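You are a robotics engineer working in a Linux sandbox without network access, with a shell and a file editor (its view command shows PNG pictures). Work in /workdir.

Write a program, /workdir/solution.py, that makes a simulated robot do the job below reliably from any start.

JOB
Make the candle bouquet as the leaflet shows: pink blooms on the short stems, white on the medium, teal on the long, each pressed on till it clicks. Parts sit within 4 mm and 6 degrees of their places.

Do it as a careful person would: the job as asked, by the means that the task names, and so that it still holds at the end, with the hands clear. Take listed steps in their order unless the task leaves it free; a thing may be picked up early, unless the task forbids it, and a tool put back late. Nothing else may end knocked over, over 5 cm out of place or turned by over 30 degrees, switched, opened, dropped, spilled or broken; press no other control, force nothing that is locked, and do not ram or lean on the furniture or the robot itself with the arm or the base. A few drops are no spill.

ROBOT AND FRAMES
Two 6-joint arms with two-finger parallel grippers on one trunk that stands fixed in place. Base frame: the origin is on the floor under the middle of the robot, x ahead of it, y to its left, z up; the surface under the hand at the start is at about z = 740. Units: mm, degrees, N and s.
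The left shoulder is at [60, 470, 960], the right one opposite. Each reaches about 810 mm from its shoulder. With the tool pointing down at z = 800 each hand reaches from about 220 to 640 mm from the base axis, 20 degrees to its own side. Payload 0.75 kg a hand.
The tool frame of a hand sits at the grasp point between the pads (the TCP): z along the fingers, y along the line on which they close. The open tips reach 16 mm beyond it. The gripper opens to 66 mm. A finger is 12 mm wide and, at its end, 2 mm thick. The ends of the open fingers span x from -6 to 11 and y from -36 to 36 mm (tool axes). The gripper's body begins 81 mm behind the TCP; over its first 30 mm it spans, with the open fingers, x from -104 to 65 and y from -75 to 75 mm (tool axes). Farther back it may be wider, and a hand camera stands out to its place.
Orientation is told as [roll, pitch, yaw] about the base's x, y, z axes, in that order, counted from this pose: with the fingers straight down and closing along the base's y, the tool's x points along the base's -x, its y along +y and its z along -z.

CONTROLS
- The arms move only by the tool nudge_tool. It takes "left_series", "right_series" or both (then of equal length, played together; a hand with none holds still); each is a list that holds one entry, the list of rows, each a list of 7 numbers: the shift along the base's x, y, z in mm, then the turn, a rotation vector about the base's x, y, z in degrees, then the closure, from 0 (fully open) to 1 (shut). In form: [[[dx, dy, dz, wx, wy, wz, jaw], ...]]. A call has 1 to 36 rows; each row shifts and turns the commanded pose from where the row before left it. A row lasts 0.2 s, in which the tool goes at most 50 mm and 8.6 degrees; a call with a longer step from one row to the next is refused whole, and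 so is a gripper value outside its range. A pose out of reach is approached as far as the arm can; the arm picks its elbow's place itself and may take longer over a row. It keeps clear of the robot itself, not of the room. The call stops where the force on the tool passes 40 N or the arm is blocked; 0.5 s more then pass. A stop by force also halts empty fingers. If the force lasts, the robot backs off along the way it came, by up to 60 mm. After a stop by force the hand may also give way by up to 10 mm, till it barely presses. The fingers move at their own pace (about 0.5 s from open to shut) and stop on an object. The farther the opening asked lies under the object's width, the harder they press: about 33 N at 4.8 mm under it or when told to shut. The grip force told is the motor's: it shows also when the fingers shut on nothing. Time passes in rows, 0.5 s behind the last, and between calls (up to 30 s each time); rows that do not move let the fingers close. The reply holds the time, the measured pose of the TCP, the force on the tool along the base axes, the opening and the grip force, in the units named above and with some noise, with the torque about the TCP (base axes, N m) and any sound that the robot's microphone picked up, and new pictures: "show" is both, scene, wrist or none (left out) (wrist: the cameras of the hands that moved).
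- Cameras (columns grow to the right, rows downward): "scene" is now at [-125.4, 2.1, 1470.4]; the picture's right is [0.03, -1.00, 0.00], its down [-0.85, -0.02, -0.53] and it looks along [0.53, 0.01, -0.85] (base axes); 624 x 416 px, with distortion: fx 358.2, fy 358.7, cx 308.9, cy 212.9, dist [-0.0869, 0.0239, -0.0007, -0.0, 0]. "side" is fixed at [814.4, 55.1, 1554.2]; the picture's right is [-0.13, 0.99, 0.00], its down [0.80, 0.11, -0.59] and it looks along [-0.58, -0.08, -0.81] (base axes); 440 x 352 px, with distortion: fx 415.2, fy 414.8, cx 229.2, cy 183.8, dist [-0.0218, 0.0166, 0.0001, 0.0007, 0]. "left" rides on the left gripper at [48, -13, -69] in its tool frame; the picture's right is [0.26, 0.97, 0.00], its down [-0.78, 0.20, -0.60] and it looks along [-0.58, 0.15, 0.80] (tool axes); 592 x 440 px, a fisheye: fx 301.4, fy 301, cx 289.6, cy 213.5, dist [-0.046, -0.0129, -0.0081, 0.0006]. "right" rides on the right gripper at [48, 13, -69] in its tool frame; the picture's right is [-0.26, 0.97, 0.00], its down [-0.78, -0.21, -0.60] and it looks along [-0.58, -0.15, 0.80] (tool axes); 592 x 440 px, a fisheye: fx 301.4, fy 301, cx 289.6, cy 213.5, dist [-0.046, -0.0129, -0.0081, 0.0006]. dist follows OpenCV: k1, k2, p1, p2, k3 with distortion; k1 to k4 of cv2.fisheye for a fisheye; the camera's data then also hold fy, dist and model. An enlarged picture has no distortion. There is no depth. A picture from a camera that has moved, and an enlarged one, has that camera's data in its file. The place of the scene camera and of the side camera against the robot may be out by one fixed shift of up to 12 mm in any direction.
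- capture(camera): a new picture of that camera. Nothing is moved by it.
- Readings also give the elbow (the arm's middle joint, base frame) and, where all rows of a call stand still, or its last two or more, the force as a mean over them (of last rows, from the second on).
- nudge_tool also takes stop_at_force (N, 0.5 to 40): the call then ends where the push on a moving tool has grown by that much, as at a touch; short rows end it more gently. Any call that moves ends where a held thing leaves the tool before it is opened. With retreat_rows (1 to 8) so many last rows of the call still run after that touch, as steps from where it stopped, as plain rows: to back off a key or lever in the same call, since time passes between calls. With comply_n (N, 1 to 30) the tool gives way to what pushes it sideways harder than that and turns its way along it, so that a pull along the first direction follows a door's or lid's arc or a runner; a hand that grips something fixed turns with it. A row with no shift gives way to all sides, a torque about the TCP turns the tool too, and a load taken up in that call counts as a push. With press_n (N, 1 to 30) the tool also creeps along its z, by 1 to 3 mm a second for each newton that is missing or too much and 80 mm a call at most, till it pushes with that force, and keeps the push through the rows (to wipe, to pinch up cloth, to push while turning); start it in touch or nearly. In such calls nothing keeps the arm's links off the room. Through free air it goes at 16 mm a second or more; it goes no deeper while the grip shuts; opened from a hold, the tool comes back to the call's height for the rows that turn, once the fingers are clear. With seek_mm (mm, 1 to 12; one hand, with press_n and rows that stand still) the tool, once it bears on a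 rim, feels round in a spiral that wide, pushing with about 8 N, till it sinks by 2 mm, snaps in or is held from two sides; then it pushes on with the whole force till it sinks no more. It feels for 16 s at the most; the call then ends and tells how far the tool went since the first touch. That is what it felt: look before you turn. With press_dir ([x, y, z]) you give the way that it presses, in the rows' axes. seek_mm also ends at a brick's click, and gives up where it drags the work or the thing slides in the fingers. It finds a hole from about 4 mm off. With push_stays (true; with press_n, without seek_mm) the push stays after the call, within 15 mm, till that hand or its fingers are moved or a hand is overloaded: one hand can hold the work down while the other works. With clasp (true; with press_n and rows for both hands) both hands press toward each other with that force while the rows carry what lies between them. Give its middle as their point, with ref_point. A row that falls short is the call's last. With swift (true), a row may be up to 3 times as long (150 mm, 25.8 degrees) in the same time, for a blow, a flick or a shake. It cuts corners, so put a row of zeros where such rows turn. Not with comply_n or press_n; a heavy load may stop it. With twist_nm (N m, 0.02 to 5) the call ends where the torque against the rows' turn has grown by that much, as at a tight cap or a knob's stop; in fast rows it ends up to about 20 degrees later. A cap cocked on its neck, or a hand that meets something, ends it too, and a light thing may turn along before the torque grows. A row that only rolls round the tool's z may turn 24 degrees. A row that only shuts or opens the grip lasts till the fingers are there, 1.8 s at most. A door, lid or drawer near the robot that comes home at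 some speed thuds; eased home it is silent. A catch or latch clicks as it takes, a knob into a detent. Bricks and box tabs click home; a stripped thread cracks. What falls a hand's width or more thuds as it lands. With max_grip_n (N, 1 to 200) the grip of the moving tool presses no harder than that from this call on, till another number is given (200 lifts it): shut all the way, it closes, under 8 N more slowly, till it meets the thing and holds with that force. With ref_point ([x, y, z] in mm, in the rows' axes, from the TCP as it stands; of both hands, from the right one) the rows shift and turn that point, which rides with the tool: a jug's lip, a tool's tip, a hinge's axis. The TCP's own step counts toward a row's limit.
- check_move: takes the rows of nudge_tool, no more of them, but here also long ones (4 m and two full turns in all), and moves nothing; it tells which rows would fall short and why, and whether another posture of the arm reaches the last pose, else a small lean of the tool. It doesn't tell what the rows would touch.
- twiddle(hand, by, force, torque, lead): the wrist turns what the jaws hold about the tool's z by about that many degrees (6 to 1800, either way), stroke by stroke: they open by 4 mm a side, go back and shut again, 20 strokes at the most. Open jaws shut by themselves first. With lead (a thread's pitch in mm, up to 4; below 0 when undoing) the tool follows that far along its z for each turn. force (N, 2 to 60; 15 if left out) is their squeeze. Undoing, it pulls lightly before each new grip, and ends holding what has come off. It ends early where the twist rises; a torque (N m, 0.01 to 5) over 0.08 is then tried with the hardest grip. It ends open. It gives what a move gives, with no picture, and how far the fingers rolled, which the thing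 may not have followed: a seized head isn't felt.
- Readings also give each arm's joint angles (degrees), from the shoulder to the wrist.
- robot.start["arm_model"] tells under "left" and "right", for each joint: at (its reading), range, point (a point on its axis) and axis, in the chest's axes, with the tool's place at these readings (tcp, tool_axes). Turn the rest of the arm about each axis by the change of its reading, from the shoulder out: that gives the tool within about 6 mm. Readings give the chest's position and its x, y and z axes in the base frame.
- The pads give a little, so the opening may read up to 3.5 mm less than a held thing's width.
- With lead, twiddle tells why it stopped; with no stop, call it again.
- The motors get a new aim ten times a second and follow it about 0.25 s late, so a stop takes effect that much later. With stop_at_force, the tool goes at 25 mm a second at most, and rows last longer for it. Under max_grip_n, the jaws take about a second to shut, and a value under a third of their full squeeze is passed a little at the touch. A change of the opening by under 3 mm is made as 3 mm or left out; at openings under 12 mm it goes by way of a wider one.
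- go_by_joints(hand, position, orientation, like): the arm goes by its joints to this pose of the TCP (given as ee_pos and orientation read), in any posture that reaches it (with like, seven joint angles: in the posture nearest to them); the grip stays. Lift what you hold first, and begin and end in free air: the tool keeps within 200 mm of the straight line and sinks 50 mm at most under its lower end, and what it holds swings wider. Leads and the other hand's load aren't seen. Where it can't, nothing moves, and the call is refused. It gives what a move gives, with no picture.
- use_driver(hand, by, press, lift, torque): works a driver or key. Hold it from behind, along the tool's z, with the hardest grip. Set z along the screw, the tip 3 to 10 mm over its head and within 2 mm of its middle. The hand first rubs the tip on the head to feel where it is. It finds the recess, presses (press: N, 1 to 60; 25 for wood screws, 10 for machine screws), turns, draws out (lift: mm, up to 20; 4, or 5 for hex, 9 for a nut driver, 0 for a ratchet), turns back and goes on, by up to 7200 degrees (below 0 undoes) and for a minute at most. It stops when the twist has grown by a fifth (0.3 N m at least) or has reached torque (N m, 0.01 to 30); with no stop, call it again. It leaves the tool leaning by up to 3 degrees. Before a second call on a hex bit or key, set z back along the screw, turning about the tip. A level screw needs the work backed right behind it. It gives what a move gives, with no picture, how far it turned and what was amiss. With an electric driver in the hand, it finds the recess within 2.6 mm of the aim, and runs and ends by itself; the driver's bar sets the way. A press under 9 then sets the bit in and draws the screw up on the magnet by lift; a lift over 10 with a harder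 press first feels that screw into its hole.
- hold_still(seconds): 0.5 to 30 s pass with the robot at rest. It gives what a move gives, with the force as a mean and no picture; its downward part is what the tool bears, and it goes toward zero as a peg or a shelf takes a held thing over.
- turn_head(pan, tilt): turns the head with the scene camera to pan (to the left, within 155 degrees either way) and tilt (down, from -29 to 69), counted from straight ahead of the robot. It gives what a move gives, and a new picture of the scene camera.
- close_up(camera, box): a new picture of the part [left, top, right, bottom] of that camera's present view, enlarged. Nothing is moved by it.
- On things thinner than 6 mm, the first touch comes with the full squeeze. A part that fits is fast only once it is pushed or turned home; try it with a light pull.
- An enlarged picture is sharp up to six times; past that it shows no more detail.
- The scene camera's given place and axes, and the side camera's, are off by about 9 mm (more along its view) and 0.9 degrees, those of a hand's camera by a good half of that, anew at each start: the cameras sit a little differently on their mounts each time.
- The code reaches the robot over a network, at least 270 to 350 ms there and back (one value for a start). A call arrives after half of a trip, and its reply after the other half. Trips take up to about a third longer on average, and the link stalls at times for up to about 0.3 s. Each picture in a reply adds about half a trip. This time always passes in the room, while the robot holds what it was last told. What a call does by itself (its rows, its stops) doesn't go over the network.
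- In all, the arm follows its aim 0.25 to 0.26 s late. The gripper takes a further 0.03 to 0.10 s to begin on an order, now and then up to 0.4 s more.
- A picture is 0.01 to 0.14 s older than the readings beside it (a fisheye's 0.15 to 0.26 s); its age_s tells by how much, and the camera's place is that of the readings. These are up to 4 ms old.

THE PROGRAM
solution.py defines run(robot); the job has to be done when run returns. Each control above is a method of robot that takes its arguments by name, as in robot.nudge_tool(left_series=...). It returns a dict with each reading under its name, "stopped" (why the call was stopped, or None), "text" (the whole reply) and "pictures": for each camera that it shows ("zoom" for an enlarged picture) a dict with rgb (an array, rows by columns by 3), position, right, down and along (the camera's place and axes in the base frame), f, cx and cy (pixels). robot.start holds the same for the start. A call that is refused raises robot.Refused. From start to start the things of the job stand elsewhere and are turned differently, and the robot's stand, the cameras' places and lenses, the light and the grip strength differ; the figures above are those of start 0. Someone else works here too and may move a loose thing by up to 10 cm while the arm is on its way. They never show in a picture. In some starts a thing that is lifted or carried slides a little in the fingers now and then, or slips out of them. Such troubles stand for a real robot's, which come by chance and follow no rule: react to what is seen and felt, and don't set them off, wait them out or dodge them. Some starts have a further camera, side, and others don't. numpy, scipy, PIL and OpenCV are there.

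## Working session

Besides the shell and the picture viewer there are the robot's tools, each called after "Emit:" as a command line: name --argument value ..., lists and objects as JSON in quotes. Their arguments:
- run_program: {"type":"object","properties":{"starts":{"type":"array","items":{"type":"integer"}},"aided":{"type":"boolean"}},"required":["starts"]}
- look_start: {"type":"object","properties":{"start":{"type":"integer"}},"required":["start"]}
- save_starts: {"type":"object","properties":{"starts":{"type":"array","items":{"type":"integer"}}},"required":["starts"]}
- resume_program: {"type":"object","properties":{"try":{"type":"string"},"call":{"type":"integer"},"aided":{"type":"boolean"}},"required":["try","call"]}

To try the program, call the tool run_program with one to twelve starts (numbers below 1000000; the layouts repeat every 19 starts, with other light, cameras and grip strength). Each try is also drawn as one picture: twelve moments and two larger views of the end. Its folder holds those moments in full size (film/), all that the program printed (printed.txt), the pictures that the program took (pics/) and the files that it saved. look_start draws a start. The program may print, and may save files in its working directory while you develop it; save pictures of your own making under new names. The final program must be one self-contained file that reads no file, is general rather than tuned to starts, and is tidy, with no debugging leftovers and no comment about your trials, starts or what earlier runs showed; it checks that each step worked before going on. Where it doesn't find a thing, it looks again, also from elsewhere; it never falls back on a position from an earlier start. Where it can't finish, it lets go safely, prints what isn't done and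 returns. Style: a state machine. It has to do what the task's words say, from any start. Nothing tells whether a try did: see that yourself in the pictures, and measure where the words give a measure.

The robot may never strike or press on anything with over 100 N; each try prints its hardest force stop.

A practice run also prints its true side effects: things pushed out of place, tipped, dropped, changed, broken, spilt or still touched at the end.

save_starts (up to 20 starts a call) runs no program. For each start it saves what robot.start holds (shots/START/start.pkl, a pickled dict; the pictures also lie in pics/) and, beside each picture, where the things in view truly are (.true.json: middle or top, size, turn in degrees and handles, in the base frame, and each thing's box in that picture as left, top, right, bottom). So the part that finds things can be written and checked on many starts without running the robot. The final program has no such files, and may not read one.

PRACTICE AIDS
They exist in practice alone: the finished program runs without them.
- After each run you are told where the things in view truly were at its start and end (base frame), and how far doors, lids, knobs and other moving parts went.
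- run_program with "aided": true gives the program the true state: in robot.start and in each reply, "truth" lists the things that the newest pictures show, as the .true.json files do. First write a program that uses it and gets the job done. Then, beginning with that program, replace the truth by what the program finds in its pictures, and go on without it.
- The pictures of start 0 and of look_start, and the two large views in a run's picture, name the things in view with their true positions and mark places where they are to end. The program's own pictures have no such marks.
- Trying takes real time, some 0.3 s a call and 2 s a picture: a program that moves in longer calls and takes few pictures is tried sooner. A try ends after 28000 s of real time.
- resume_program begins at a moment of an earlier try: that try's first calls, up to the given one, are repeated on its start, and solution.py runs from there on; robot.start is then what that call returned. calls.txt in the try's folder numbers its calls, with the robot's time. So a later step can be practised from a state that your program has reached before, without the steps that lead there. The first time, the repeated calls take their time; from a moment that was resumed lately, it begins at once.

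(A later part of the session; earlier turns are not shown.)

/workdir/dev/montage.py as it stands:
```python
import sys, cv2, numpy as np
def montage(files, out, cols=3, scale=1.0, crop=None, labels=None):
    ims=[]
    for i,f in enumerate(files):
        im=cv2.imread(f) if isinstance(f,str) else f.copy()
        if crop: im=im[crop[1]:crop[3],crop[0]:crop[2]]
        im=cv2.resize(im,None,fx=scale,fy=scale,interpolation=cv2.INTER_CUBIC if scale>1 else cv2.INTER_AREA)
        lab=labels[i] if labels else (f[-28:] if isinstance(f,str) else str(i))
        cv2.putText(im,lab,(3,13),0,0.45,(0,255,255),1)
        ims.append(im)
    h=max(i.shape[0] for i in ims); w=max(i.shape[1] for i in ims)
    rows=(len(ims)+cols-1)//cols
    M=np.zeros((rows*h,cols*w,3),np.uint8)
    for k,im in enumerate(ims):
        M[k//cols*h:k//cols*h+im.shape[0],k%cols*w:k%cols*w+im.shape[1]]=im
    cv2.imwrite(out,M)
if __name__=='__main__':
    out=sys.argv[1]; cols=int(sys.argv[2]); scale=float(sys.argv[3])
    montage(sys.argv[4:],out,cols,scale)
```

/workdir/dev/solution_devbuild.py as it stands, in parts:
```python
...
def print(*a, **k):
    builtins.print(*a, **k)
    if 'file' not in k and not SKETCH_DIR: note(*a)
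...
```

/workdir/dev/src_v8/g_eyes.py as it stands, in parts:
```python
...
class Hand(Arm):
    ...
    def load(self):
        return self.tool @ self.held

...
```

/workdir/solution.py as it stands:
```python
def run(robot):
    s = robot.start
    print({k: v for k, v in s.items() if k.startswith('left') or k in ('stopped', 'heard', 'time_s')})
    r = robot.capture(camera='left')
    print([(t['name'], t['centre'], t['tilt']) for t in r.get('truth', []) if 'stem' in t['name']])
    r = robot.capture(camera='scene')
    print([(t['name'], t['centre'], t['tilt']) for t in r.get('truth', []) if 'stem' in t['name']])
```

```bash
cd /workdir && cat src/f_plan.py
```

```text
# ---------------------------------------------------------------- what is where, and how to get at it

PLATFORM = Solid(Pose([-130, 0, 633]), (314, 900, 214))  # the robot's own, with the margin that the arms keep
TABLE_TOP = Solid(Pose([500, 0, TABLE_Z - 100]), (1000, 1500, 100))
STEM_GRIP = {kind: length - 34.0 for kind, length in STEM_LENGTH.items()}
BLOOM_GRIP, BLOOM_OPENING, STEM_OPENING, STEM_RELEASE = 21.0, 57.0, 26.0, 18.0
STEM_TILTS, BLOOM_TILTS = np.arange(30.0, 71.0, 5.0), np.arange(20.0, 51.0, 5.0)
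SHIFT_TILTS = np.r_[-45.0:-9.0:5.0, 0.0:56.0:5.0]
SINK_DEPTHS = (34.0, 25.0, 16.0)
HOVER = 7.0
CAMERA_AXIS = {hand: unit(np.array([-48.0, 13.0 * SIDE[hand], 69.0])) for hand in HANDS}
CAMERA_DISTANCE = 85.0
NO_WAY = 1000.0


class Table:
    """What is known of the things on the table."""

    def __init__(self):
        self.planter = self.leaflet = self.rack = None
        self.racked = dict(enumerate(RACK_ORDER))
        self.loose = {}
        self.planted, self.crowned = {}, set()
        self.failed = []

    def slot(self, index):
        return self.rack([index * RACK_PITCH, 0, 0])

    def stem_foot(self, hole):
        return self.planter(HOLES[hole] - HOLE_DEPTH * UP)

    def seat(self, hole):
        """Where the bloom's socket ends up on the stem in this hole."""
        return self.stem_foot(hole) + (STEM_LENGTH[self.planted[hole]] - PEG_LENGTH) * UP

    def free_holes(self):
        return [hole for hole in range(len(HOLES)) if hole not in self.planted]

    def has(self, part, hole):
        return hole in (self.planted if part in STEM_LENGTH else self.crowned)

    def spare(self, part):
        """How many parts of this kind are neither in the rack nor on the planter."""
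        if part in STEM_LENGTH:
            return RACK_ORDER.count(part) - [*self.racked.values(), *self.planted.values()].count(part)
        return [BLOOM_FOR[kind] for kind in RACK_ORDER].count(part) - [BLOOM_FOR[self.planted[hole]] for hole in self.crowned].count(part)

    def hides(self, point, eye, margin=0.0, but=None):
        """Whether the bouquet or a fixture stands in the line of sight."""
        return any(solid.hides(point, eye, margin) for solid in self.fixtures()[1:] + self.bouquet(but))

    def note_blooms(self, view):
        """Takes in the blooms that a picture shows on the table, and keeps those known in places that it doesn't show."""

        def unseen(foot, margin):
            return self.hides(foot + DISC_HEIGHT * UP, view.cam.p, margin) or not view.shows(view.project(foot + DISC_HEIGHT * UP), margin)

        def printed(foot):
            behind, aside, _ = self.leaflet.inv()(foot)
            return behind > -15 and abs(aside) < LEAFLET_HALF

        blooms = [(colour, foot) for colour, foot in find_blooms(view) if not unseen(foot, 0) and not (self.leaflet and printed(foot))]
        blooms += [(colour, foot) for colour, foot in self.loose.values()
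                   if unseen(foot, 14) and all(np.linalg.norm(foot - other) > BLOOM_RADIUS for _, other in blooms)]
        self.loose = {index: (colour, foot) for index, (colour, foot) in enumerate(blooms)
                      if [other for other, _ in blooms[:index]].count(colour) < self.spare(colour)}

    def highest(self):
        """The height of the bouquet so far."""
        tops = [self.seat(hole)[2] + (WICK_HEIGHT if hole in self.crowned else PEG_LENGTH) for hole in self.planted]
        return max([self.planter.p[2]] + tops)

    def sources(self, part):
        """Name and foot of each part of this kind that waits to be used."""
        if part in STEM_LENGTH:
            return {("slot", index): self.slot(index) for index, kind in self.racked.items() if kind == part}
        return {("loose", index): foot for index, (colour, foot) in self.loose.items() if colour == part}

    def bouquet(self, but=None):
        solids = [Solid(self.planter.shifted(-PLANTER_HEIGHT / 2 * UP), (PLANTER_HALF, PLANTER_HALF, PLANTER_HEIGHT / 2))]
        solids += [column(self.stem_foot(hole), STEM_LENGTH[kind], 6) for hole, kind in self.planted.items() if ("hole", hole) != but]
        return solids + [solid for hole in self.crowned if ("hole", hole) != but for solid in bloom_solids(self.seat(hole))]

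    def fixtures(self):
        solids = [PLATFORM]
        if self.rack:
            middle = self.rack @ Pose([2 * RACK_PITCH, 0, RACK_HEIGHT / 2 - RACK_FLOOR])
            solids.append(Solid(middle, (2 * RACK_PITCH + 28, 18, RACK_HEIGHT / 2)))
        if self.leaflet:
            face = self.leaflet @ Pose(R=rot([0, LEAFLET_LEAN, 0])) @ Pose([5, 0, LEAFLET_HEIGHT / 2])
            solids.append(Solid(face, (5, LEAFLET_HALF, LEAFLET_HEIGHT / 2)))
        return solids

    def solids(self, but=None):
        solids = [TABLE_TOP] + self.fixtures() + (self.bouquet(but) if self.planter else [])
        if self.rack:
            solids += [column(self.slot(index), STEM_LENGTH[kind], 6) for index, kind in self.racked.items() if ("slot", index) != but]
        return solids + [solid for index, (_, foot) in self.loose.items() if ("loose", index) != but for solid in bloom_solids(foot)]

    def take(self, source):
        (self.racked if source[0] == "slot" else self.loose).pop(source[1], None)

    def put(self, part, hole):
        if part in STEM_LENGTH:
            self.planted[hole] = part
        else:
            self.crowned.add(hole)


def grip_height(part):
    return STEM_GRIP.get(part, BLOOM_GRIP)


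class Approach:
    """Stations of a part's foot and of the hand that goes with it, as (mm back, mm up, lean, wanted clearance).

    The first and the last lie in free air. At the first the fingers may be opened wider, to see past them.
    """

    def __init__(self, part, foot, stations, opening, but=None, first_opening=None):
        self.height, self.foot, self.stations, self.but = grip_height(part), foot, np.array(stations, float), but
        self.opening, self.first_opening = opening, first_opening or opening

    def tool(self, stations, azimuth, tilt, foot=None):
        """The tool's pose at some stations, for one attitude or many. With a tilt below 0 the camera is on the far side."""
        back, up, lean = stations[..., 0], stations[..., 1], np.radians(stations[..., 2])
        back, up = back + self.height * np.sin(lean), up + self.height * np.cos(lean)
        R = attitude(azimuth + 180 * (tilt < 0), tilt + stations[..., 2])
        point = (self.foot if foot is None else foot) - back[..., None] * heading(azimuth) + up[..., None] * UP
        return Pose(np.broadcast_to(point, R.shape[:-1]), R)

    def rate(self, hand, table, tilts, eye=None):
        """The lowest cost and its azimuth for each tilt; eye wants to see below the fingers."""
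        turns = np.r_[-90.0:-41.0:7.5, -40.0:41.0:5.0, 45.0:91.0:7.5]
        azimuths = azimuth_of(self.foot - SHOULDER[hand]) + turns
        path = np.vstack([self.stations[:1]] + [np.linspace(a, b, int(np.ceil(np.hypot(*(b - a)[:2]) / 22)) + 1)[1:]
                                                for a, b in zip(self.stations, self.stations[1:])])
        poses = self.tool(path, azimuths[:, None], tilts[:, None, None])
        q = inverse(hand, poses)
        spare, wrist = spare_reach(hand, poses).min(axis=-1), np.nan_to_num(q[..., 4]).min(axis=-1)
        usable = reaches(hand, poses).all(axis=-1)
        strain = 3 * ramp(spare, 35, 0) ** 2 + 3 * ramp(wrist, 27, 10) ** 2 + ramp(q[..., 1].max(axis=-1), 64, 69)
        cost = np.where(usable, strain + 0.5 * (turns / 60) ** 2, NO_WAY)
        for name, visit in table.failed:
            if name == hand and np.linalg.norm(visit.approach.foot - self.foot) < 15:
                cost += 0.7 + 2.5 * ramp(np.abs(wrap(azimuths - visit.azimuth)), 25, 0) * ramp(np.abs(tilts - visit.tilt), 25, 0)[:, None]
        if self.but and self.but[0] == "slot" and len(table.racked) > 1:
            cost += 3 * ramp(np.abs(wrap(azimuths - azimuth_of(table.rack.R[:, 0]), 180)), 35, 15)  # along the row, stems hide each other
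        if usable.any():
            spheres = np.array([hand_spheres(hand, self.first_opening)] + [hand_spheres(hand, self.opening)] * (len(path) - 1))
            centres, radii = swept_spheres(hand, spheres, Pose(poses.p[usable], poses.R[usable]), q[usable])
            for solid in table.solids(self.but):
                if solid.distance(self.foot) < 380:
                    gap = (solid.distance(centres) - radii).min(axis=-1)
                    lack = np.maximum(0.45 * path[:, 3] - 3 - gap, 0).max(axis=-1)
                    cost[usable] += 4 * (ramp(gap / path[:, 3], 1, 0) ** 2).max(axis=-1) + 3 * lack + NO_WAY * (lack > 7)
            if eye is not None:
                toward = centres[:, np.abs(path[:, 1] - HOVER).argmin(), None] - (self.foot + np.linspace(5, 50, 4)[:, None, None] * UP)
                in_the_way = np.linalg.norm(np.cross(toward, unit(eye - self.foot)), axis=-1) < radii + 4
                cost[usable] += 3 * in_the_way.any(axis=-1).mean(axis=-1)
        return cost.min(axis=1), azimuths[cost.argmin(axis=1)]


def pick_approach(part, source, foot):
    if part in STEM_LENGTH:
        return Approach(part, foot, [(50, 65, 0, 30), (26, 14, 0, 14), (0, 0, 0, 12), (0, 60, 0, 12)], STEM_OPENING, source, FULL_OPENING)
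    return Approach(part, foot, [(20, 65, 0, 30), (0, 25, 0, 12), (0, 0, 0, 10), (0, 60, 0, 12)], BLOOM_OPENING, source, FULL_OPENING)


def stem_lean(height):
    """A stem comes down leaning back a little, which leaves the arm more reach."""
    return 0.1 * max(height - HOVER, 0)


def place_approaches(table, part, hole):
    if part not in STEM_LENGTH:
        stations = [(10, PEG_LENGTH + 42, 0, 28), (0, PEG_LENGTH + 14, 0, 14), (0, 0, 0, 10), (12, 30, 0, 12), (20, 55, 0, 14)]
        return [Approach(part, table.seat(hole), stations, BLOOM_OPENING, ("hole", hole))]
    entry = max(table.highest() - table.planter.p[2] + 20, 45)
    return [Approach(part, table.planter(HOLES[hole]),
                     [(0, entry, stem_lean(entry), 28), (0, HOVER, 0, 14), (0, -depth, 0, 10), (24, 16 - depth, 0, 10), (50, 40, 0, 14)],
                     STEM_RELEASE, ("hole", hole)) for depth in SINK_DEPTHS]


class Visit:
    """An approach with the attitude chosen for it."""

    def __init__(self, approach, azimuth, tilt):
        self.approach, self.azimuth, self.tilt = approach, azimuth, tilt

    def tool(self, station, foot=None):
        return self.approach.tool(self.approach.stations[station], self.azimuth, self.tilt, foot)


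class Move:
    """How one hand takes a part and puts it down in a hole, on a stem, or (with no hole) on the table."""

    def __init__(self, cost, hand, part, source, hole, pick, place):
        self.cost, self.hand, self.part, self.source, self.hole, self.pick, self.place = cost, hand, part, source, hole, pick, place


def cheapest_move(table, part, hole, sources, places, eye=None):
    """The hand leans by the same tilt at both ends, so the part stays upright."""
    tilts, best_tilt = (STEM_TILTS, 38) if part in STEM_LENGTH else (SHIFT_TILTS if hole is None else BLOOM_TILTS, 30)
    best = None
    for hand in HANDS:
        picks = [(source, pick_approach(part, source, foot)) for source, foot in sources.items()]
        picks = [(source, pick, *pick.rate(hand, table, tilts)) for source, pick in picks]
        picks = [entry for entry in picks if entry[2].min() < NO_WAY]
        for rank, place in enumerate(places if picks else ()):
            placing, place_azimuths = place.rate(hand, table, tilts, eye)
            placing += (rank if hole is not None else 0.1 * rank) + ((np.abs(tilts) - best_tilt) / 20) ** 2 + (tilts < 0)
            for source, pick, picking, pick_azimuths in picks:
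                i = np.argmin(picking + placing)
                if picking[i] + placing[i] < (best.cost if best else NO_WAY):
                    best = Move(picking[i] + placing[i], hand, part, source, hole,
                                Visit(pick, pick_azimuths[i], tilts[i]), Visit(place, place_azimuths[i], tilts[i]))
    return best


def plan_move(table, part, hole, eye):
    return cheapest_move(table, part, hole, table.sources(part), place_approaches(table, part, hole), eye if part in STEM_LENGTH else None)


def plan_placing(table, move, eye):
    """A new way for the part in the hand to its hole, with the tilt at which it was taken; None if there is none."""
    best, best_cost = None, NO_WAY
    for rank, place in enumerate(place_approaches(table, move.part, move.hole)):
        (cost,), (azimuth,) = place.rate(move.hand, table, np.array([move.pick.tilt]), eye if move.part in STEM_LENGTH else None)
        if cost + rank < best_cost:
            best, best_cost = Visit(place, azimuth, move.pick.tilt), cost + rank
    return best


def plan_steps(table, steps, eye):
    """For what is left of these steps: each part with its move (None where there is no way) and the table before it."""
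    plan = []
    for part, holes in steps:
        options = []
        for order in itertools.permutations([hole for hole in holes if not table.has(part, hole)]):
            state, entries = table, []
            for hole in order:
                move = plan_move(state, part, hole, eye)
                entries.append((part, move, state))
                state = copy.deepcopy(state)
                if move:
                    state.take(move.source)
                state.put(part, hole)
            options.append((plan_cost(entries) + bool(entries and not entries[0][1]), entries, state))
        _, entries, table = min(options, key=lambda option: option[0])
        plan += entries
    return plan


def plan_cost(plan):
    return sum(move.cost if move else NO_WAY for _, move, _ in plan)


def leaflet_steps(diagonal):
    """Part and holes of each step; the short stems take this diagonal of the planter."""
    crossing = next(other for other in DIAGONALS if other != diagonal)
    return [("short", diagonal), ("pink", diagonal), ("medium", crossing), ("white", crossing), ("long", [0]), ("teal", [0])]


def plan_shift(table, source):
    """A move of a bloom to a free place on the table from which it is easy to take on to the planter."""
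    part, foot = table.loose[source[1]]
    spots = table_grid(20.0, TABLE_Z).reshape(-1, 3)
    room = np.min([solid.distance(spots + 20 * UP) for solid in table.solids(source)[1:]], axis=0)
    far = np.array([np.linalg.norm((spots - SHOULDER[hand])[:, :2], axis=1) for hand in HANDS])
    awkward = ramp(room, 110, 40) * 3 + ramp(far.max(axis=0), 520, 700) * 2 + np.linalg.norm(spots - table.planter.p, axis=1) / 300
    behind, aside, _ = (spots - table.planter.p).T
    awkward[(room < 55) | (spots[:, 0] < 250) | (behind > 30) | (np.abs(aside) > 230)] = NO_WAY
    awkward[np.linalg.norm(spots - foot, axis=1) < 50] = NO_WAY
    stations = [(10, 60, 0, 30), (0, 14, 0, 14), (0, 0, 0, 10), (0, 18, 0, 10), (20, 60, 0, 14)]
    places = [Approach(part, spots[i], stations, BLOOM_OPENING, source) for i in np.argsort(awkward)[:24:3] if awkward[i] < NO_WAY]
    return cheapest_move(table, part, None, {source: foot}, places)


def plan_watch(hand, solids, targets, other_eyes, tried, margin):
    """A tool pose from which the hand's camera sees the targets across the other eyes' lines of sight; None if there is none."""
    choices = np.meshgrid(np.arange(-80.0, 81.0, 8.0), np.arange(0.0, 33.0, 8.0), [230.0, 270.0, 320.0])
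    turns, tilts, distances = (choice.ravel() for choice in choices)
    R = attitude(azimuth_of(targets[0] - SHOULDER[hand]) + turns, tilts)
    sight = R @ CAMERA_AXIS[hand]
    eyes = targets[0] + 20 * UP - distances[:, None] * sight
    usable = reaches(hand, Pose(eyes + CAMERA_DISTANCE * sight, R))
    if not usable.any():
        return None
    eyes, sight, poses = eyes[usable], sight[usable], Pose((eyes + CAMERA_DISTANCE * sight)[usable], R[usable])
    q = inverse(hand, poses)
    cost = 2 * ramp(spare_reach(hand, poses), 30, 0) ** 2 + ramp(q[:, 4], 25, 10)
    cost += ((tilts[usable] - 16) / 20) ** 2 + distances[usable] / 150
    centres, radii = swept_spheres(hand, hand_spheres(hand, FULL_OPENING), poses, q)
    hidden = np.zeros((len(eyes), len(targets)), bool)
    for solid in solids:
        gap = (solid.distance(centres) - radii).min(axis=-1)
        cost += 3 * ramp(gap, 2 * margin, margin) ** 2 + NO_WAY * (gap < margin)
        hidden |= solid.hides(np.broadcast_to(targets, hidden.shape + (3,)), eyes[:, None, None], 3.0)
    cost += 8 * hidden.mean(axis=1)
    for eye in tried:
        cost += 5 * ramp(np.linalg.norm(eyes - eye, axis=1), 90, 0)
    for eye in other_eyes:
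        other = unit(targets[0] - eye)
        cost += 6 * (unit(sight[:, :2]) @ unit(other[:2])) ** 2
    toward = centres[:, None] - targets[:, None]
    for eye in other_eyes[:1]:
        cost += 6 * (np.linalg.norm(np.cross(toward, unit(eye - targets[0])), axis=-1) < radii + 10).any(axis=-1).mean(axis=-1)
    return Pose(poses.p[cost.argmin()], poses.R[cost.argmin()]) if cost.min() < NO_WAY else None


def lifted(hand, q, height):
    """Joint angles that raise the hand, drawn toward the shoulder as far as the arm's length needs it."""
    pose = forward(hand, q).shifted(height * UP)
    inward = unit((SHOULDER[hand] - wrist_of(pose)) * [1, 1, 0])
    for back in range(0, 200, 10):
        if spare_reach(hand, pose.shifted(back * inward)) > 10 and reaches(hand, pose.shifted(back * inward)):
            return inverse(hand, pose.shifted(back * inward))
    return q


def plan_route(hand, start, goal, spheres, solids, margin=35.0):
    """Joint angles to swing through, so that the arm and its load keep clear of the solids on the way from start to goal."""
    best, best_lack = None, np.inf
    for lifts in sorted(itertools.product((0, 50, 110, 180), repeat=2), key=sum):
        stops = [lifted(hand, q, lift) for q, lift in zip((start, goal), lifts) if lift] + [goal]
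        q = np.vstack([np.linspace(a, b, int(np.abs(b - a).max() / 1.5) + 3) for a, b in zip([start] + stops, stops)])
        poses = [forward(hand, waypoint) for waypoint in q]
        poses = Pose([pose.p for pose in poses], [pose.R for pose in poses])
        centres, radii = swept_spheres(hand, spheres, poses, q)
        gone = np.r_[0, np.cumsum(np.linalg.norm(np.diff(poses.p, axis=0), axis=1))]
        gaps = np.array([(solid.distance(centres) - radii).min(axis=-1) for solid in solids])
        wanted = np.minimum(margin, np.minimum(gaps[:, :1] + 0.15 * gone, gaps[:, -1:] + 0.15 * (gone[-1] - gone)) - 4)
        lack = (wanted - gaps).max()
        if lack < best_lack:
            best, best_lack = stops, lack
        if lack <= 0:
            break
    if best_lack > 0.55 * margin:
        raise Trouble(f"the {hand} arm has no free way")
    return best
```

```bash
cd /workdir && cat dev/rec2.py dev/r2.py dev/sub.py dev/dbg.py dev/final.py dev/leans.py; ls runs | tail -30; ls /tmp/r2_* 2>/dev/null | head -50
```

```text
"""rec2.py RUNDIR: replays with the run's own code; stores the inputs of see_held, see_stem, spot_planted_stem and Lookout.measure"""
import sys
sys.argv.append('own')
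src=open('/workdir/dev/replay.py').read().replace("SKETCH_DIR = '/tmp/sk'; shutil.rmtree(SKETCH_DIR, ignore_errors=True); os.makedirs(SKETCH_DIR)","SKETCH_DIR='/tmp/none'").replace("try: run(Fake())","""
REC=[]; SEEN=[]
def P(p): return p and (p.p,p.R)
def pk(v,optics): return (dict(v.picture,rgb=cv2.imencode('.png',v.picture['rgb'])[1]),v.cam.p,v.cam.R,optics.gains)
_zoom=Hand.zoom
def zoom(self,pts):
    v=_zoom(self,pts); SEEN[:]=[pk(v,self.optics)]; return v
Hand.zoom=zoom
_look=Hand.look
def look(self):
    v=_look(self); SEEN[:]=[pk(v,self.optics)]; return v
Hand.look=look
def wrapf(name):
    f=globals()[name]
    def g(hand,*a):
        st=dict(name=hand.name,tool=P(hand.tool),pose=P(hand.pose),held=P(hand.held),part=hand.part,width=hand.width)
        r=f(hand,*a); REC.append((name,Tap.calls,list(SEEN),st,[P(x) if isinstance(x,Pose) else (P(x.rack),dict(x.racked)) if isinstance(x,Table) else x for x in a],P(r) if isinstance(r,Pose) else r,P(hand.held),Tap.truth)); return r
    globals()[name]=g
for n in ('see_held','see_held_bloom','see_stem','spot_planted_stem','see_bloom','spot_racked_stem'):
    if n in globals(): wrapf(n)
_views,_measure=Lookout.views,Lookout.measure
def views(self,*a):
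    vs=_views(self,*a); self.last=[pk(vs[0],self.job.head.optics),pk(vs[1],self.watcher.optics)]; return vs
def measure(self):
    h=self.holder; st=dict(tool=P(h.tool),held=P(h.held),drift=self.drift,first=not self.found if hasattr(self,'found') else self.spread is None,kind=self.kind,shown=self.shown,hole=self.hole)
    _measure(self); REC.append(('measure',Tap.calls,self.last,st,[],P(h.load.shifted(self.drift)),None,Tap.truth))
Lookout.views,Lookout.measure=views,measure
def sketch(*a): pass
try: run(Fake())""")
exec(src)
pickle.dump(REC,open('/tmp/r2_'+os.path.basename(d)+'.pkl','wb'))
"""helpers for the records of rec2.py"""
exec(open('/workdir/dev/an2.py').read())
def note(*a): pass
def sketch(*a): pass
def view_of(pk):
    pic,p,R,g=pk; o=Optics(); o.gains=np.float32(g); v=View(dict(pic,rgb=cv2.imdecode(pic['rgb'],1)),o); v.cam=Pose(p,R); return v
def records(name,pat='*'):
    for f in sorted(glob.glob(f'/tmp/r2_{pat}.pkl')):
        for r in pickle.load(open(f,'rb')):
            if r[0]==name: yield (f[8:-4],)+r[1:]
class FakeHand:
    def __init__(s,st,view):
        s.tool=Pose(*st['tool']); s.held=st['held'] and Pose(*st['held']); s.part=st['part']; s.view=view; s.width=st['width']; s.name=st['name']
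    @property
    def load(s): return s.tool@s.held
    def zoom(s,pts): return s.view
import glob
def sub(a, b):
    """replaces the one place in src/*.py where a stands"""
    hits=[f for f in sorted(glob.glob('/workdir/src/*.py')) if a in open(f).read()]
    assert len(hits)==1 and open(hits[0]).read().count(a)==1, (hits, a[:80])
    s=open(hits[0]).read(); open(hits[0],'w').write(s.replace(a,b))
def cut(start, end, new):
    """replaces from start up to (not including) end"""
    hits=[f for f in sorted(glob.glob('/workdir/src/*.py')) if start in open(f).read()]
    assert len(hits)==1, (hits,start)
    s=open(hits[0]).read(); assert s.count(start)==1, start
    i=s.index(start); j=s.index(end,i+1) if end else len(s); open(hits[0],'w').write(s[:i]+new+s[j:])


import pickle, os, time, traceback, builtins, sys
np.set_printoptions(precision=2, suppress=True, linewidth=220)
SKETCH_DIR = None
class Tap:
    """records replies (without pixels) and remembers the truth"""
    calls, truth, start, t = 0, [], None, 0
    def __init__(self, robot):
        self.robot, self.log, self.start, self.Refused = robot, [], robot.start, robot.Refused
        self.keep('start', {}, robot.start)
    def keep(self, name, kw, r):
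        if 'truth' in r and r['truth']: Tap.truth = r['truth']
        Tap.t = r.get('time_s', Tap.t)
        self.log.append((name, kw, dict(r, pictures={c: {k: v for k, v in p.items() if k != 'rgb'} for c, p in r.get('pictures', {}).items()})))
        if r.get('stopped') or r.get('heard'): note('   reply', name, r.get('stopped'), r.get('heard'))
    def __getattr__(self, name):
        def call(**kw):
            Tap.calls += 1
            try: r = getattr(self.robot, name)(**kw)
            except self.Refused as e:
                self.log.append((name, kw, str(e))); raise
            self.keep(name, kw, r); return r
        return call
def note(*a):
    print(f'[{Tap.calls} {Tap.t:.0f}s]', *[round(float(x), 2) if isinstance(x, (float, np.floating)) else x for x in a], file=sys.stdout if SKETCH_DIR else NOTES_FILE(), flush=True)
def NOTES_FILE(f=[]):
    if not f: f.append(open('notes.txt', 'w'))
    return f[0]
def print(*a, **k):
    builtins.print(*a, **k)
    if 'file' not in k and not SKETCH_DIR: note(*a)
def sketch(tag, views, pose, outlines_from):
    if SKETCH_DIR:
        for i, v in enumerate(views): cv2.imwrite(f'{SKETCH_DIR}/{Tap.calls:03d}_{tag}{i}.png', draw(v, pose, outlines_from))
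def things(word): return [t for t in Tap.truth if t['name'].startswith(word)]
def nearest(word, p):
    return min(things(word), key=lambda t: np.linalg.norm(np.array(t['centre']) - p), default=None)
def survey_truth(job):
    tb = job.table
    note('survey planter', tb.planter.p[:2], round(azimuth_of(tb.planter.R[:, 0]), 1), 'rack', tb.rack.p[:2], round(azimuth_of(tb.rack.R[:, 0])), 'leaflet', tb.leaflet and (tb.leaflet.p[:2], round(azimuth_of(tb.leaflet.R[:, 0]))),
         [(c[0], *f[:2].astype(int).tolist()) for c, f in tb.loose.values()])
    if Tap.truth:
        Tap.world = job.robot.capture(camera='scene')
        out = []
        for w, p in [('planter', tb.planter.p)] + [(k, tb.slot(i) + 60 * UP) for i, k in tb.racked.items()][-1:] + list(tb.loose.values()):
            t = nearest(w, p); out.append((w[:2], t and np.round(p[:2] - t['centre'][:2]).astype(int).tolist()))
        note('   errors', out)
def stem_truth(job, kind, pose):
    c = pose([0, 0, STEM_LENGTH[kind] / 2]); t, b = nearest(kind, c), nearest('planter', c)
    if t and b: note('   stem error', (c - job.table.planter.p) - (np.array(t['centre']) - b['centre'] - 30 * UP), 'tilt', angle_between(pose.R[:, 2], UP), t['tilt'])
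def hand_truth(job, hand, tag):
    if Tap.truth:
        t = nearest(hand.part, hand.load.p); s = nearest(job.table.planted[job.move.hole], hand.load.p)
        if t and s: note('   truth', tag, np.array(t['centre']) - s['centre'], 'tilts', t['tilt'], s['tilt'], 'world err', hand.load([0, 0, 13]) - t['centre'])
_run = run
def run(robot):
    tap = Tap(robot); t0 = time.process_time()
    try: _run(tap)
    except Exception: traceback.print_exc(); print(traceback.format_exc())
    finally:
        print('cpu', round(time.process_time() - t0), 'calls', Tap.calls, 'time', Tap.t)
        if not SKETCH_DIR: pickle.dump(tap.log, open('log.pkl', 'wb'))
import sys,glob,pickle,numpy as np
def report(T):
    b=[t for t in T if t['name'].startswith('planter')][0]; c=np.array(b['centre'][:2]); a=np.radians(b['yaw']); R=np.array([[np.cos(a),-np.sin(a)],[np.sin(a),np.cos(a)]])
    H=c+np.array([[0,0],[36,36],[-36,36],[-36,-36],[36,-36]])@R.T; out=[]
    for t in T:
        if 'stem' in t['name'] or 'bloom' in t['name']:
            d=np.array(t['centre'][:2])-H; d=d[np.linalg.norm(d,axis=1).argmin()]
            out.append(f"{t['name'][:2]} ({d[0]:.1f},{d[1]:.1f}) z{t['centre'][2]:.0f} t{t.get('tilt','')}")
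    return ' | '.join(out)
if __name__=='__main__':
  for d in sorted(glob.glob(f'/workdir/runs/{sys.argv[1]}_start*')):
    log=pickle.load(open(d+'/log.pkl','rb')); T=[r['truth'] for n,k,r in log if isinstance(r,dict) and r.get('truth')]
    print(d.split('/')[-1],report(max(T[-4:],key=len)))
import sys,glob,pickle,numpy as np
rows={}
for d in sorted(glob.glob('/workdir/runs/0[123]*_start*')):
    try: log=pickle.load(open(d+'/log.pkl','rb'))
    except Exception: continue
    if not isinstance(log,list) or len(log)<380: continue
    T=[r['truth'] for n,k,r in log if isinstance(r,dict) and r.get('truth')]
    if not T: continue
    T=max(T[-4:],key=len)
    b=[t for t in T if t['name'].startswith('planter')][0]; c=np.array(b['centre'][:2]); a=np.radians(b['yaw']); R=np.array([[np.cos(a),-np.sin(a)],[np.sin(a),np.cos(a)]])
    H=np.array([[0,0],[36,36],[-36,36],[-36,-36],[36,-36]])
    for t in T:
        if ('stem' in t['name'] or 'bloom' in t['name']) and t['centre'][2]>800:
            p=(np.array(t['centre'][:2])-c)@R; e=p-H; k=np.linalg.norm(e,axis=1).argmin()
            if np.linalg.norm(e[k])<10: rows.setdefault(t['name'],[]).append([*e[k],t['tilt'],k])
for n,v in rows.items():
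    v=np.array(v); r=np.hypot(v[:,0],v[:,1]); ang=np.degrees(np.arctan2(v[:,1],v[:,0]))
    print(n,len(v),'r mean %.2f sd %.2f med %.2f max %.2f'%(r.mean(),r.std(),np.median(r),r.max()),'tilts',np.bincount(v[:,2].astype(int)))
    if 'bloom' in n:
        print('   ',np.histogram(r,np.arange(0,5.1,.5))[0], 'angle mod 90', np.histogram(ang%90,np.arange(0,91,15))[0])
        print('    r by angle',[round(r[(ang%90>=a)&(ang%90<a+15)].mean(),2) for a in range(0,90,15) if ((ang%90>=a)&(ang%90<a+15)).any()])
print()
for n,v in rows.items():
    v=np.array(v); r=np.hypot(v[:,0],v[:,1])
    for t in (1,2):
        s=v[:,2]==t
        print(n,'tilt',t,s.sum(),'mean r %.2f +- %.2f'%(np.sqrt(max((r[s]**2).mean()-2*0.43**2,0)),r[s].std()/np.sqrt(s.sum())), np.round(np.sort(r[s]),1) if s.sum()<10 else '')
031_start63
031_start64
031_start65
031_start66
031_start67
031_start68
031_start69
031_start70
031_start71
031_start72
031_start73
032_start59
032_start63
032_start64
032_start65
033_start74
033_start75
033_start76
033_start77
033_start78
033_start79
033_start80
033_start81
033_start82
033_start83
033_start84
033_start85
034_start79
035_start79
036_start79
/tmp/r2_015_start0.pkl
/tmp/r2_015_start1.pkl
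/tmp/r2_015_start11.pkl
/tmp/r2_015_start12.pkl
/tmp/r2_015_start3.pkl
/tmp/r2_015_start4.pkl
/tmp/r2_015_start6.pkl
/tmp/r2_015_start7.pkl
/tmp/r2_015_start8.pkl
/tmp/r2_015_start9.pkl
/tmp/r2_021_start0.pkl
/tmp/r2_021_start12.pkl
/tmp/r2_021_start15.pkl
/tmp/r2_021_start16.pkl
/tmp/r2_021_start17.pkl
/tmp/r2_021_start18.pkl
/tmp/r2_022_start16.pkl
/tmp/r2_022_start31.pkl
/tmp/r2_022_start32.pkl
/tmp/r2_022_start35.pkl
/tmp/r2_028_start38.pkl
/tmp/r2_028_start40.pkl
/tmp/r2_029_start41.pkl
/tmp/r2_029_start42.pkl
/tmp/r2_029_start43.pkl
/tmp/r2_029_start44.pkl
/tmp/r2_029_start45.pkl
/tmp/r2_029_start46.pkl
/tmp/r2_029_start47.pkl
/tmp/r2_029_start48.pkl
/tmp/r2_029_start49.pkl
/tmp/r2_029_start50.pkl
/tmp/r2_029_start51.pkl
/tmp/r2_029_start52.pkl
```

```bash
cd /workdir && ls /tmp/r2_* | wc -l; ls /tmp/r2_* | tail -12; cat dev/replay.py; cat dev/an2.py; time python3 dev/rec2.py runs/034_start79 > /tmp/rec034.txt 2>&1; tail -5 /tmp/rec034.txt
```

```text
34
/tmp/r2_029_start41.pkl
/tmp/r2_029_start42.pkl
/tmp/r2_029_start43.pkl
/tmp/r2_029_start44.pkl
/tmp/r2_029_start45.pkl
/tmp/r2_029_start46.pkl
/tmp/r2_029_start47.pkl
/tmp/r2_029_start48.pkl
/tmp/r2_029_start49.pkl
/tmp/r2_029_start50.pkl
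/tmp/r2_029_start51.pkl
/tmp/r2_029_start52.pkl
"""replay.py RUNDIR [own]: reruns the program on recorded replies, drawing the fits into /tmp/sk"""
import sys, os, shutil
exec(open('/workdir/dev/an2.py').read())
d = sys.argv[1]
if len(sys.argv) > 2 and sys.argv[2] == 'own': exec(compile(open(d + '/solution.py').read(), 'solution', 'exec'))
else: exec(compile(open('/workdir/dev/dbg.py').read(), 'dbg', 'exec'))
SKETCH_DIR = '/tmp/sk'; shutil.rmtree(SKETCH_DIR, ignore_errors=True); os.makedirs(SKETCH_DIR)
class End(BaseException): pass
class Fake:
    class Refused(Exception): pass
    def __init__(self):
        self.log = pickle.load(open(d + '/log.pkl', 'rb')); self.i = 0; self.nums = sorted({int(os.path.basename(f).split('_')[0]) for f in glob.glob(d + '/pics/*.png')}); self.start = self.reply('start')
    def reply(self, name):
        if name != 'nudge_tool':
            while self.i < len(self.log) and (self.log[self.i][0] == 'nudge_tool' or (self.log[self.i][0] != name and self.log[self.i][1] == dict(camera='scene'))): self.reply(self.log[self.i][0])
        elif self.i < len(self.log) and self.log[self.i][0] != name:
            self.extra += 1
            if self.extra > 40: raise End(f'{self.i} {name}')
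            return dict(self.last, heard='')
        if self.i >= len(self.log) or self.log[self.i][0] != name: raise End(f'{self.i} {name}')
        self.extra = 0; Tap.calls = self.i
        if name == 'nudge_tool' and isinstance(self.log[self.i][2], dict): self.last = self.log[self.i][2]
        r = self.log[self.i][2]
        if isinstance(r, str): self.i += 1; raise self.Refused(r)
        n = self.nums.pop(0) if r['pictures'] else 0
        for c, p in r['pictures'].items(): p['rgb'] = cv2.imread(f'{d}/pics/{n:03d}_{c}.png')[:, :, ::-1].copy()
        self.i += 1; return r
    def __getattr__(self, name):
        def call(**kw):
            if name == 'nudge_tool':
                r = self.reply(name)
                j = self.i
                while j < len(self.log) and self.log[j][0] == 'nudge_tool': j += 1
                return r
            r = self.reply(name)
            for h in JOB[0].hands.values(): Arm.read(h, dict(self.last, heard=''))
            return r
        return call
JOB = []
_init = Job.__init__
def _job_init(self, robot): JOB.append(self); _init(self, robot)
Job.__init__ = _job_init
try: run(Fake())
except End as e: print('diverged at', e)
import sys, json, glob, pickle, os
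sys.path.insert(0,'/workdir/dev')
for _f in sorted(glob.glob('/workdir/src/*.py')): exec(compile(open(_f).read(),_f,'exec'))
from montage import montage
np.set_printoptions(precision=2, suppress=True, linewidth=200)
def load(f):
    p=json.load(open(f[:-4]+'.json')); p['rgb']=cv2.imread(f)[:,:,::-1].copy()
    for k in ('position','right','down','along'): p[k]=np.array(p[k])
    return p
def draw(view,pose,outlines_from,scale=1,reach=1.0,im=None,gamma=0.7):
    if im is None:
        im=(255*(np.ascontiguousarray(view.picture['rgb'][:,:,::-1])/255.)**gamma).astype(np.uint8)
        im=cv2.resize(im,None,fx=scale,fy=scale,interpolation=cv2.INTER_CUBIC)
    for o in outlines_from(pose.inv()(view.cam.p)):
        if not len(o.points): continue
        e,n,s,f,sh=find_edges(view,pose,o,reach); u=view.project(pose(o.points))
        for a,b,ok in zip(u,e,f):
            if np.abs(a).max()>5000: continue
            good=ok and np.linalg.norm(a-b)<max(1.1,0.25*np.median(s))
            cv2.circle(im,tuple(int(v) for v in np.round((a+.5)*scale-.5)),1,(255,0,255) if good else (0,0,255),-1)
    return im
def rectify(view,pose,xr,zr,k=20):
    # picture of the plane through the thing's axis that faces the camera
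    eye=pose.inv()(view.cam.p); a=unit(np.cross(UP,eye))
    X,Z=np.meshgrid(np.arange(xr[0],xr[1],1/k),np.arange(zr[1],zr[0],-1/k))
    im=view.sample(view.rgb,view.project(pose(X[...,None]*a+Z[...,None]*UP)))
    im=np.ascontiguousarray((255*(im/255)**.6).astype(np.uint8)[:,:,::-1])
    for z in range(int(zr[0]),int(zr[1])):
        y=int((zr[1]-z)*k); cv2.line(im,(0,y),(12 if z%5==0 else 5,y),(0,255,255))
        if z%5==0: cv2.putText(im,str(z),(14,y+4),0,.4,(0,255,255))
    for x in range(int(xr[0]),int(xr[1])):
        u=int((x-xr[0])*k); cv2.line(im,(u,0),(u,12 if x%5==0 else 5),(0,255,255))
    return im
[48 110s] == SURVEY
[48 110s] planter [-0.41 -0.12  0.08 -0.01 -0.05 -3.99] 160 0.66
[51 110s] survey planter [456.19  30.15] 75.3 rack [315.8 164. ] 0 leaflet (array([422., 180.]), -18) [('w', 346, -146), ('w', 266, -254), ('p', 472, -278), ('p', 380, -90), ('t', 284, -112)]
cpu 23 calls 52 time 110.4
diverged at 52 capture
real	0m23.460s
user	0m23.482s
sys	0m0.289s
```

```bash
cd /workdir && ls runs/034_start79 runs/034_start79/pics | head -60; sed -n 48,60p runs/034_start79/calls.txt | cut -c1-200; python3 - <<'E'
import pickle
log=pickle.load(open('/workdir/runs/034_start79/log.pkl','rb'))
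for i in range(48,58): print(i,log[i][0],str(log[i][1])[:80], list(log[i][2]['pictures']) if isinstance(log[i][2],dict) else log[i][2])
E
cat /tmp/rec034.txt | tail -20 | cut -c1-200
```

```text
runs/034_start79:
calls.txt
film
film.png
log.pkl
notes.txt
pics
printed.txt
solution.py

runs/034_start79/pics:
000_left.json
000_left.png
000_right.json
000_right.png
000_scene.json
000_scene.png
000_side.json
000_side.png
004_scene.json
004_scene.png
005_zoom.json
005_zoom.png
006_zoom.json
006_zoom.png
007_zoom.json
007_zoom.png
008_zoom.json
008_zoom.png
009_zoom.json
009_zoom.png
010_scene.json
010_scene.png
016_left.json
016_left.png
017_zoom.json
017_zoom.png
024_right.json
024_right.png
026_zoom.json
026_zoom.png
029_zoom.json
029_zoom.png
030_zoom.json
030_zoom.png
031_zoom.json
031_zoom.png
032_scene.json
032_scene.png
035_right.json
035_right.png
040_zoom.json
040_zoom.png
042_zoom.json
042_zoom.png
053_zoom.json
053_zoom.png
055_zoom.json
055_zoom.png
057_zoom.json
48 110.8 s close_up
49 111.6 s close_up
50 114.3 s nudge_tool
51 114.7 s close_up
52 115.2 s close_up
53 118.5 s nudge_tool
54 120.0 s nudge_tool
55 121.6 s nudge_tool
56 124.1 s nudge_tool
57 124.5 s close_up
58 125.1 s close_up
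59 130.4 s nudge_tool
60 135.9 s nudge_tool
48 close_up {'camera': 'scene', 'box': [250, 154, 359, 227]} ['zoom']
49 close_up {'camera': 'left', 'box': [217, 51, 446, 280]} ['zoom']
50 nudge_tool {'right_series': [[[-4.219451505145457, -0.6226159045703668, -6.776155754847423, []
51 close_up {'camera': 'scene', 'box': [250, 154, 359, 227]} ['zoom']
52 close_up {'camera': 'left', 'box': [228, 51, 435, 257]} ['zoom']
53 nudge_tool {'right_series': [[[-0.11093366597549448, -0.2433363666883821, -2.50009599139218 []
54 nudge_tool {'right_series': [[[0.0, 0.0, 0.0, 0.0, 0.0, 0.0, 0.7272727272727273], [0.0, 0.0 []
55 nudge_tool {'right_series': [[[1.7376101862864175, -6.421631818461037, 23.355802116704467,  []
56 nudge_tool {'right_series': [[[-0.8567974084120351, -4.184474391548449, 8.242971272277714,  []
57 close_up {'camera': 'scene', 'box': [250, 154, 359, 227]} ['zoom']
[34 87s] width 6.1
[37 92s] == PLANT
[41 102s] planter [-0.08 -2.49 -0.27 -0.02 -0.02 -4.  ] 179 0.74
[42 102s] planter [-1.24  3.47  7.56  3.14  3.4  -3.05] 178 0.78
[42 102s] stem [ 1.83  0.27 -0.71 -0.37 -2.18 -0.01] 120 0.88 [0.14 0.1  0.18 0.25 0.33 1.  ]
[42 102s] drift [ 7.55 -3.34  3.28] share 0.88 trim [-0.93 -1.69  0.04]
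[42 102s]    stem error [0.57 0.05 0.32] tilt 4.47 5
[42 102s] miss 28.0 [11.32 -4.08 25.47] 4.47
[44 106s] planter [-0.33 -0.12  0.31  0.01 -0.03  0.01] 164 0.68
[45 106s] planter [ 0.05 -0.05 -0.07  0.02  0.01  0.01] 176 0.77
[45 106s] stem [ 0.45  0.86 -0.49 -0.07 -0.31 -0.  ] 117 0.86 [0.11 0.09 0.19 0.22 0.28 1.  ]
[45 106s] drift [ 6.67 -2.4   2.78] share 0.86 trim [-0.69 -1.68 -0.17]
[45 106s]    stem error [ 0.58  0.54 -0.17] tilt 2.07 2
Trouble: the held stem isn't seen from two sides
[45 106s] == RECOVER
[48 110s] == SURVEY
[48 110s] planter [-0.41 -0.12  0.08 -0.01 -0.05 -3.99] 160 0.66
[51 110s] survey planter [456.19  30.15] 75.3 rack [315.8 164. ] 0 leaflet (array([422., 180.]), -18) [('w', 346, -146), ('w', 266, -254), ('p', 472, -278), ('p', 380, -90), ('t', 284, -112)]
cpu 23 calls 52 time 110.4
diverged at 52 capture
```

```bash
cd /workdir && sed -i "s/    _measure(self); REC.append(('measure',Tap.calls,self.last,st,\[\],P(h.load.shifted(self.drift)),None,Tap.truth))/    ok=_measure(self); REC.append(('measure',Tap.calls,self.last,st,[],P(h.load.shifted(self.drift)),None,Tap.truth)); return ok/" dev/rec2.py && grep -n "ok=_measure" dev/rec2.py && (python3 dev/rec2.py runs/034_start79 > /tmp/rec034.txt 2>&1; tail -3 /tmp/rec034.txt | cut -c1-200) & 
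cd /workdir && sleep 1 && (for s in 63 64 65; do python3 dev/rec2.py runs/031_start$s > /tmp/rec031_$s.txt 2>&1; tail -2 /tmp/rec031_$s.txt | cut -c1-200; done); wait
```

```text
29:    ok=_measure(self); REC.append(('measure',Tap.calls,self.last,st,[],P(h.load.shifted(self.drift)),None,Tap.truth)); return ok
Trouble: the left arm's move ended early: out of reach
Not done: pink bloom, pink bloom, medium stem, medium stem, white bloom, white bloom, long stem, teal bloom
cpu 51 calls 271 time 525.8
The bouquet is finished.
cpu 79 calls 451 time 808.9
The bouquet is finished.
cpu 65 calls 461 time 809.9
The bouquet is finished.
cpu 64 calls 421 time 748.9
```

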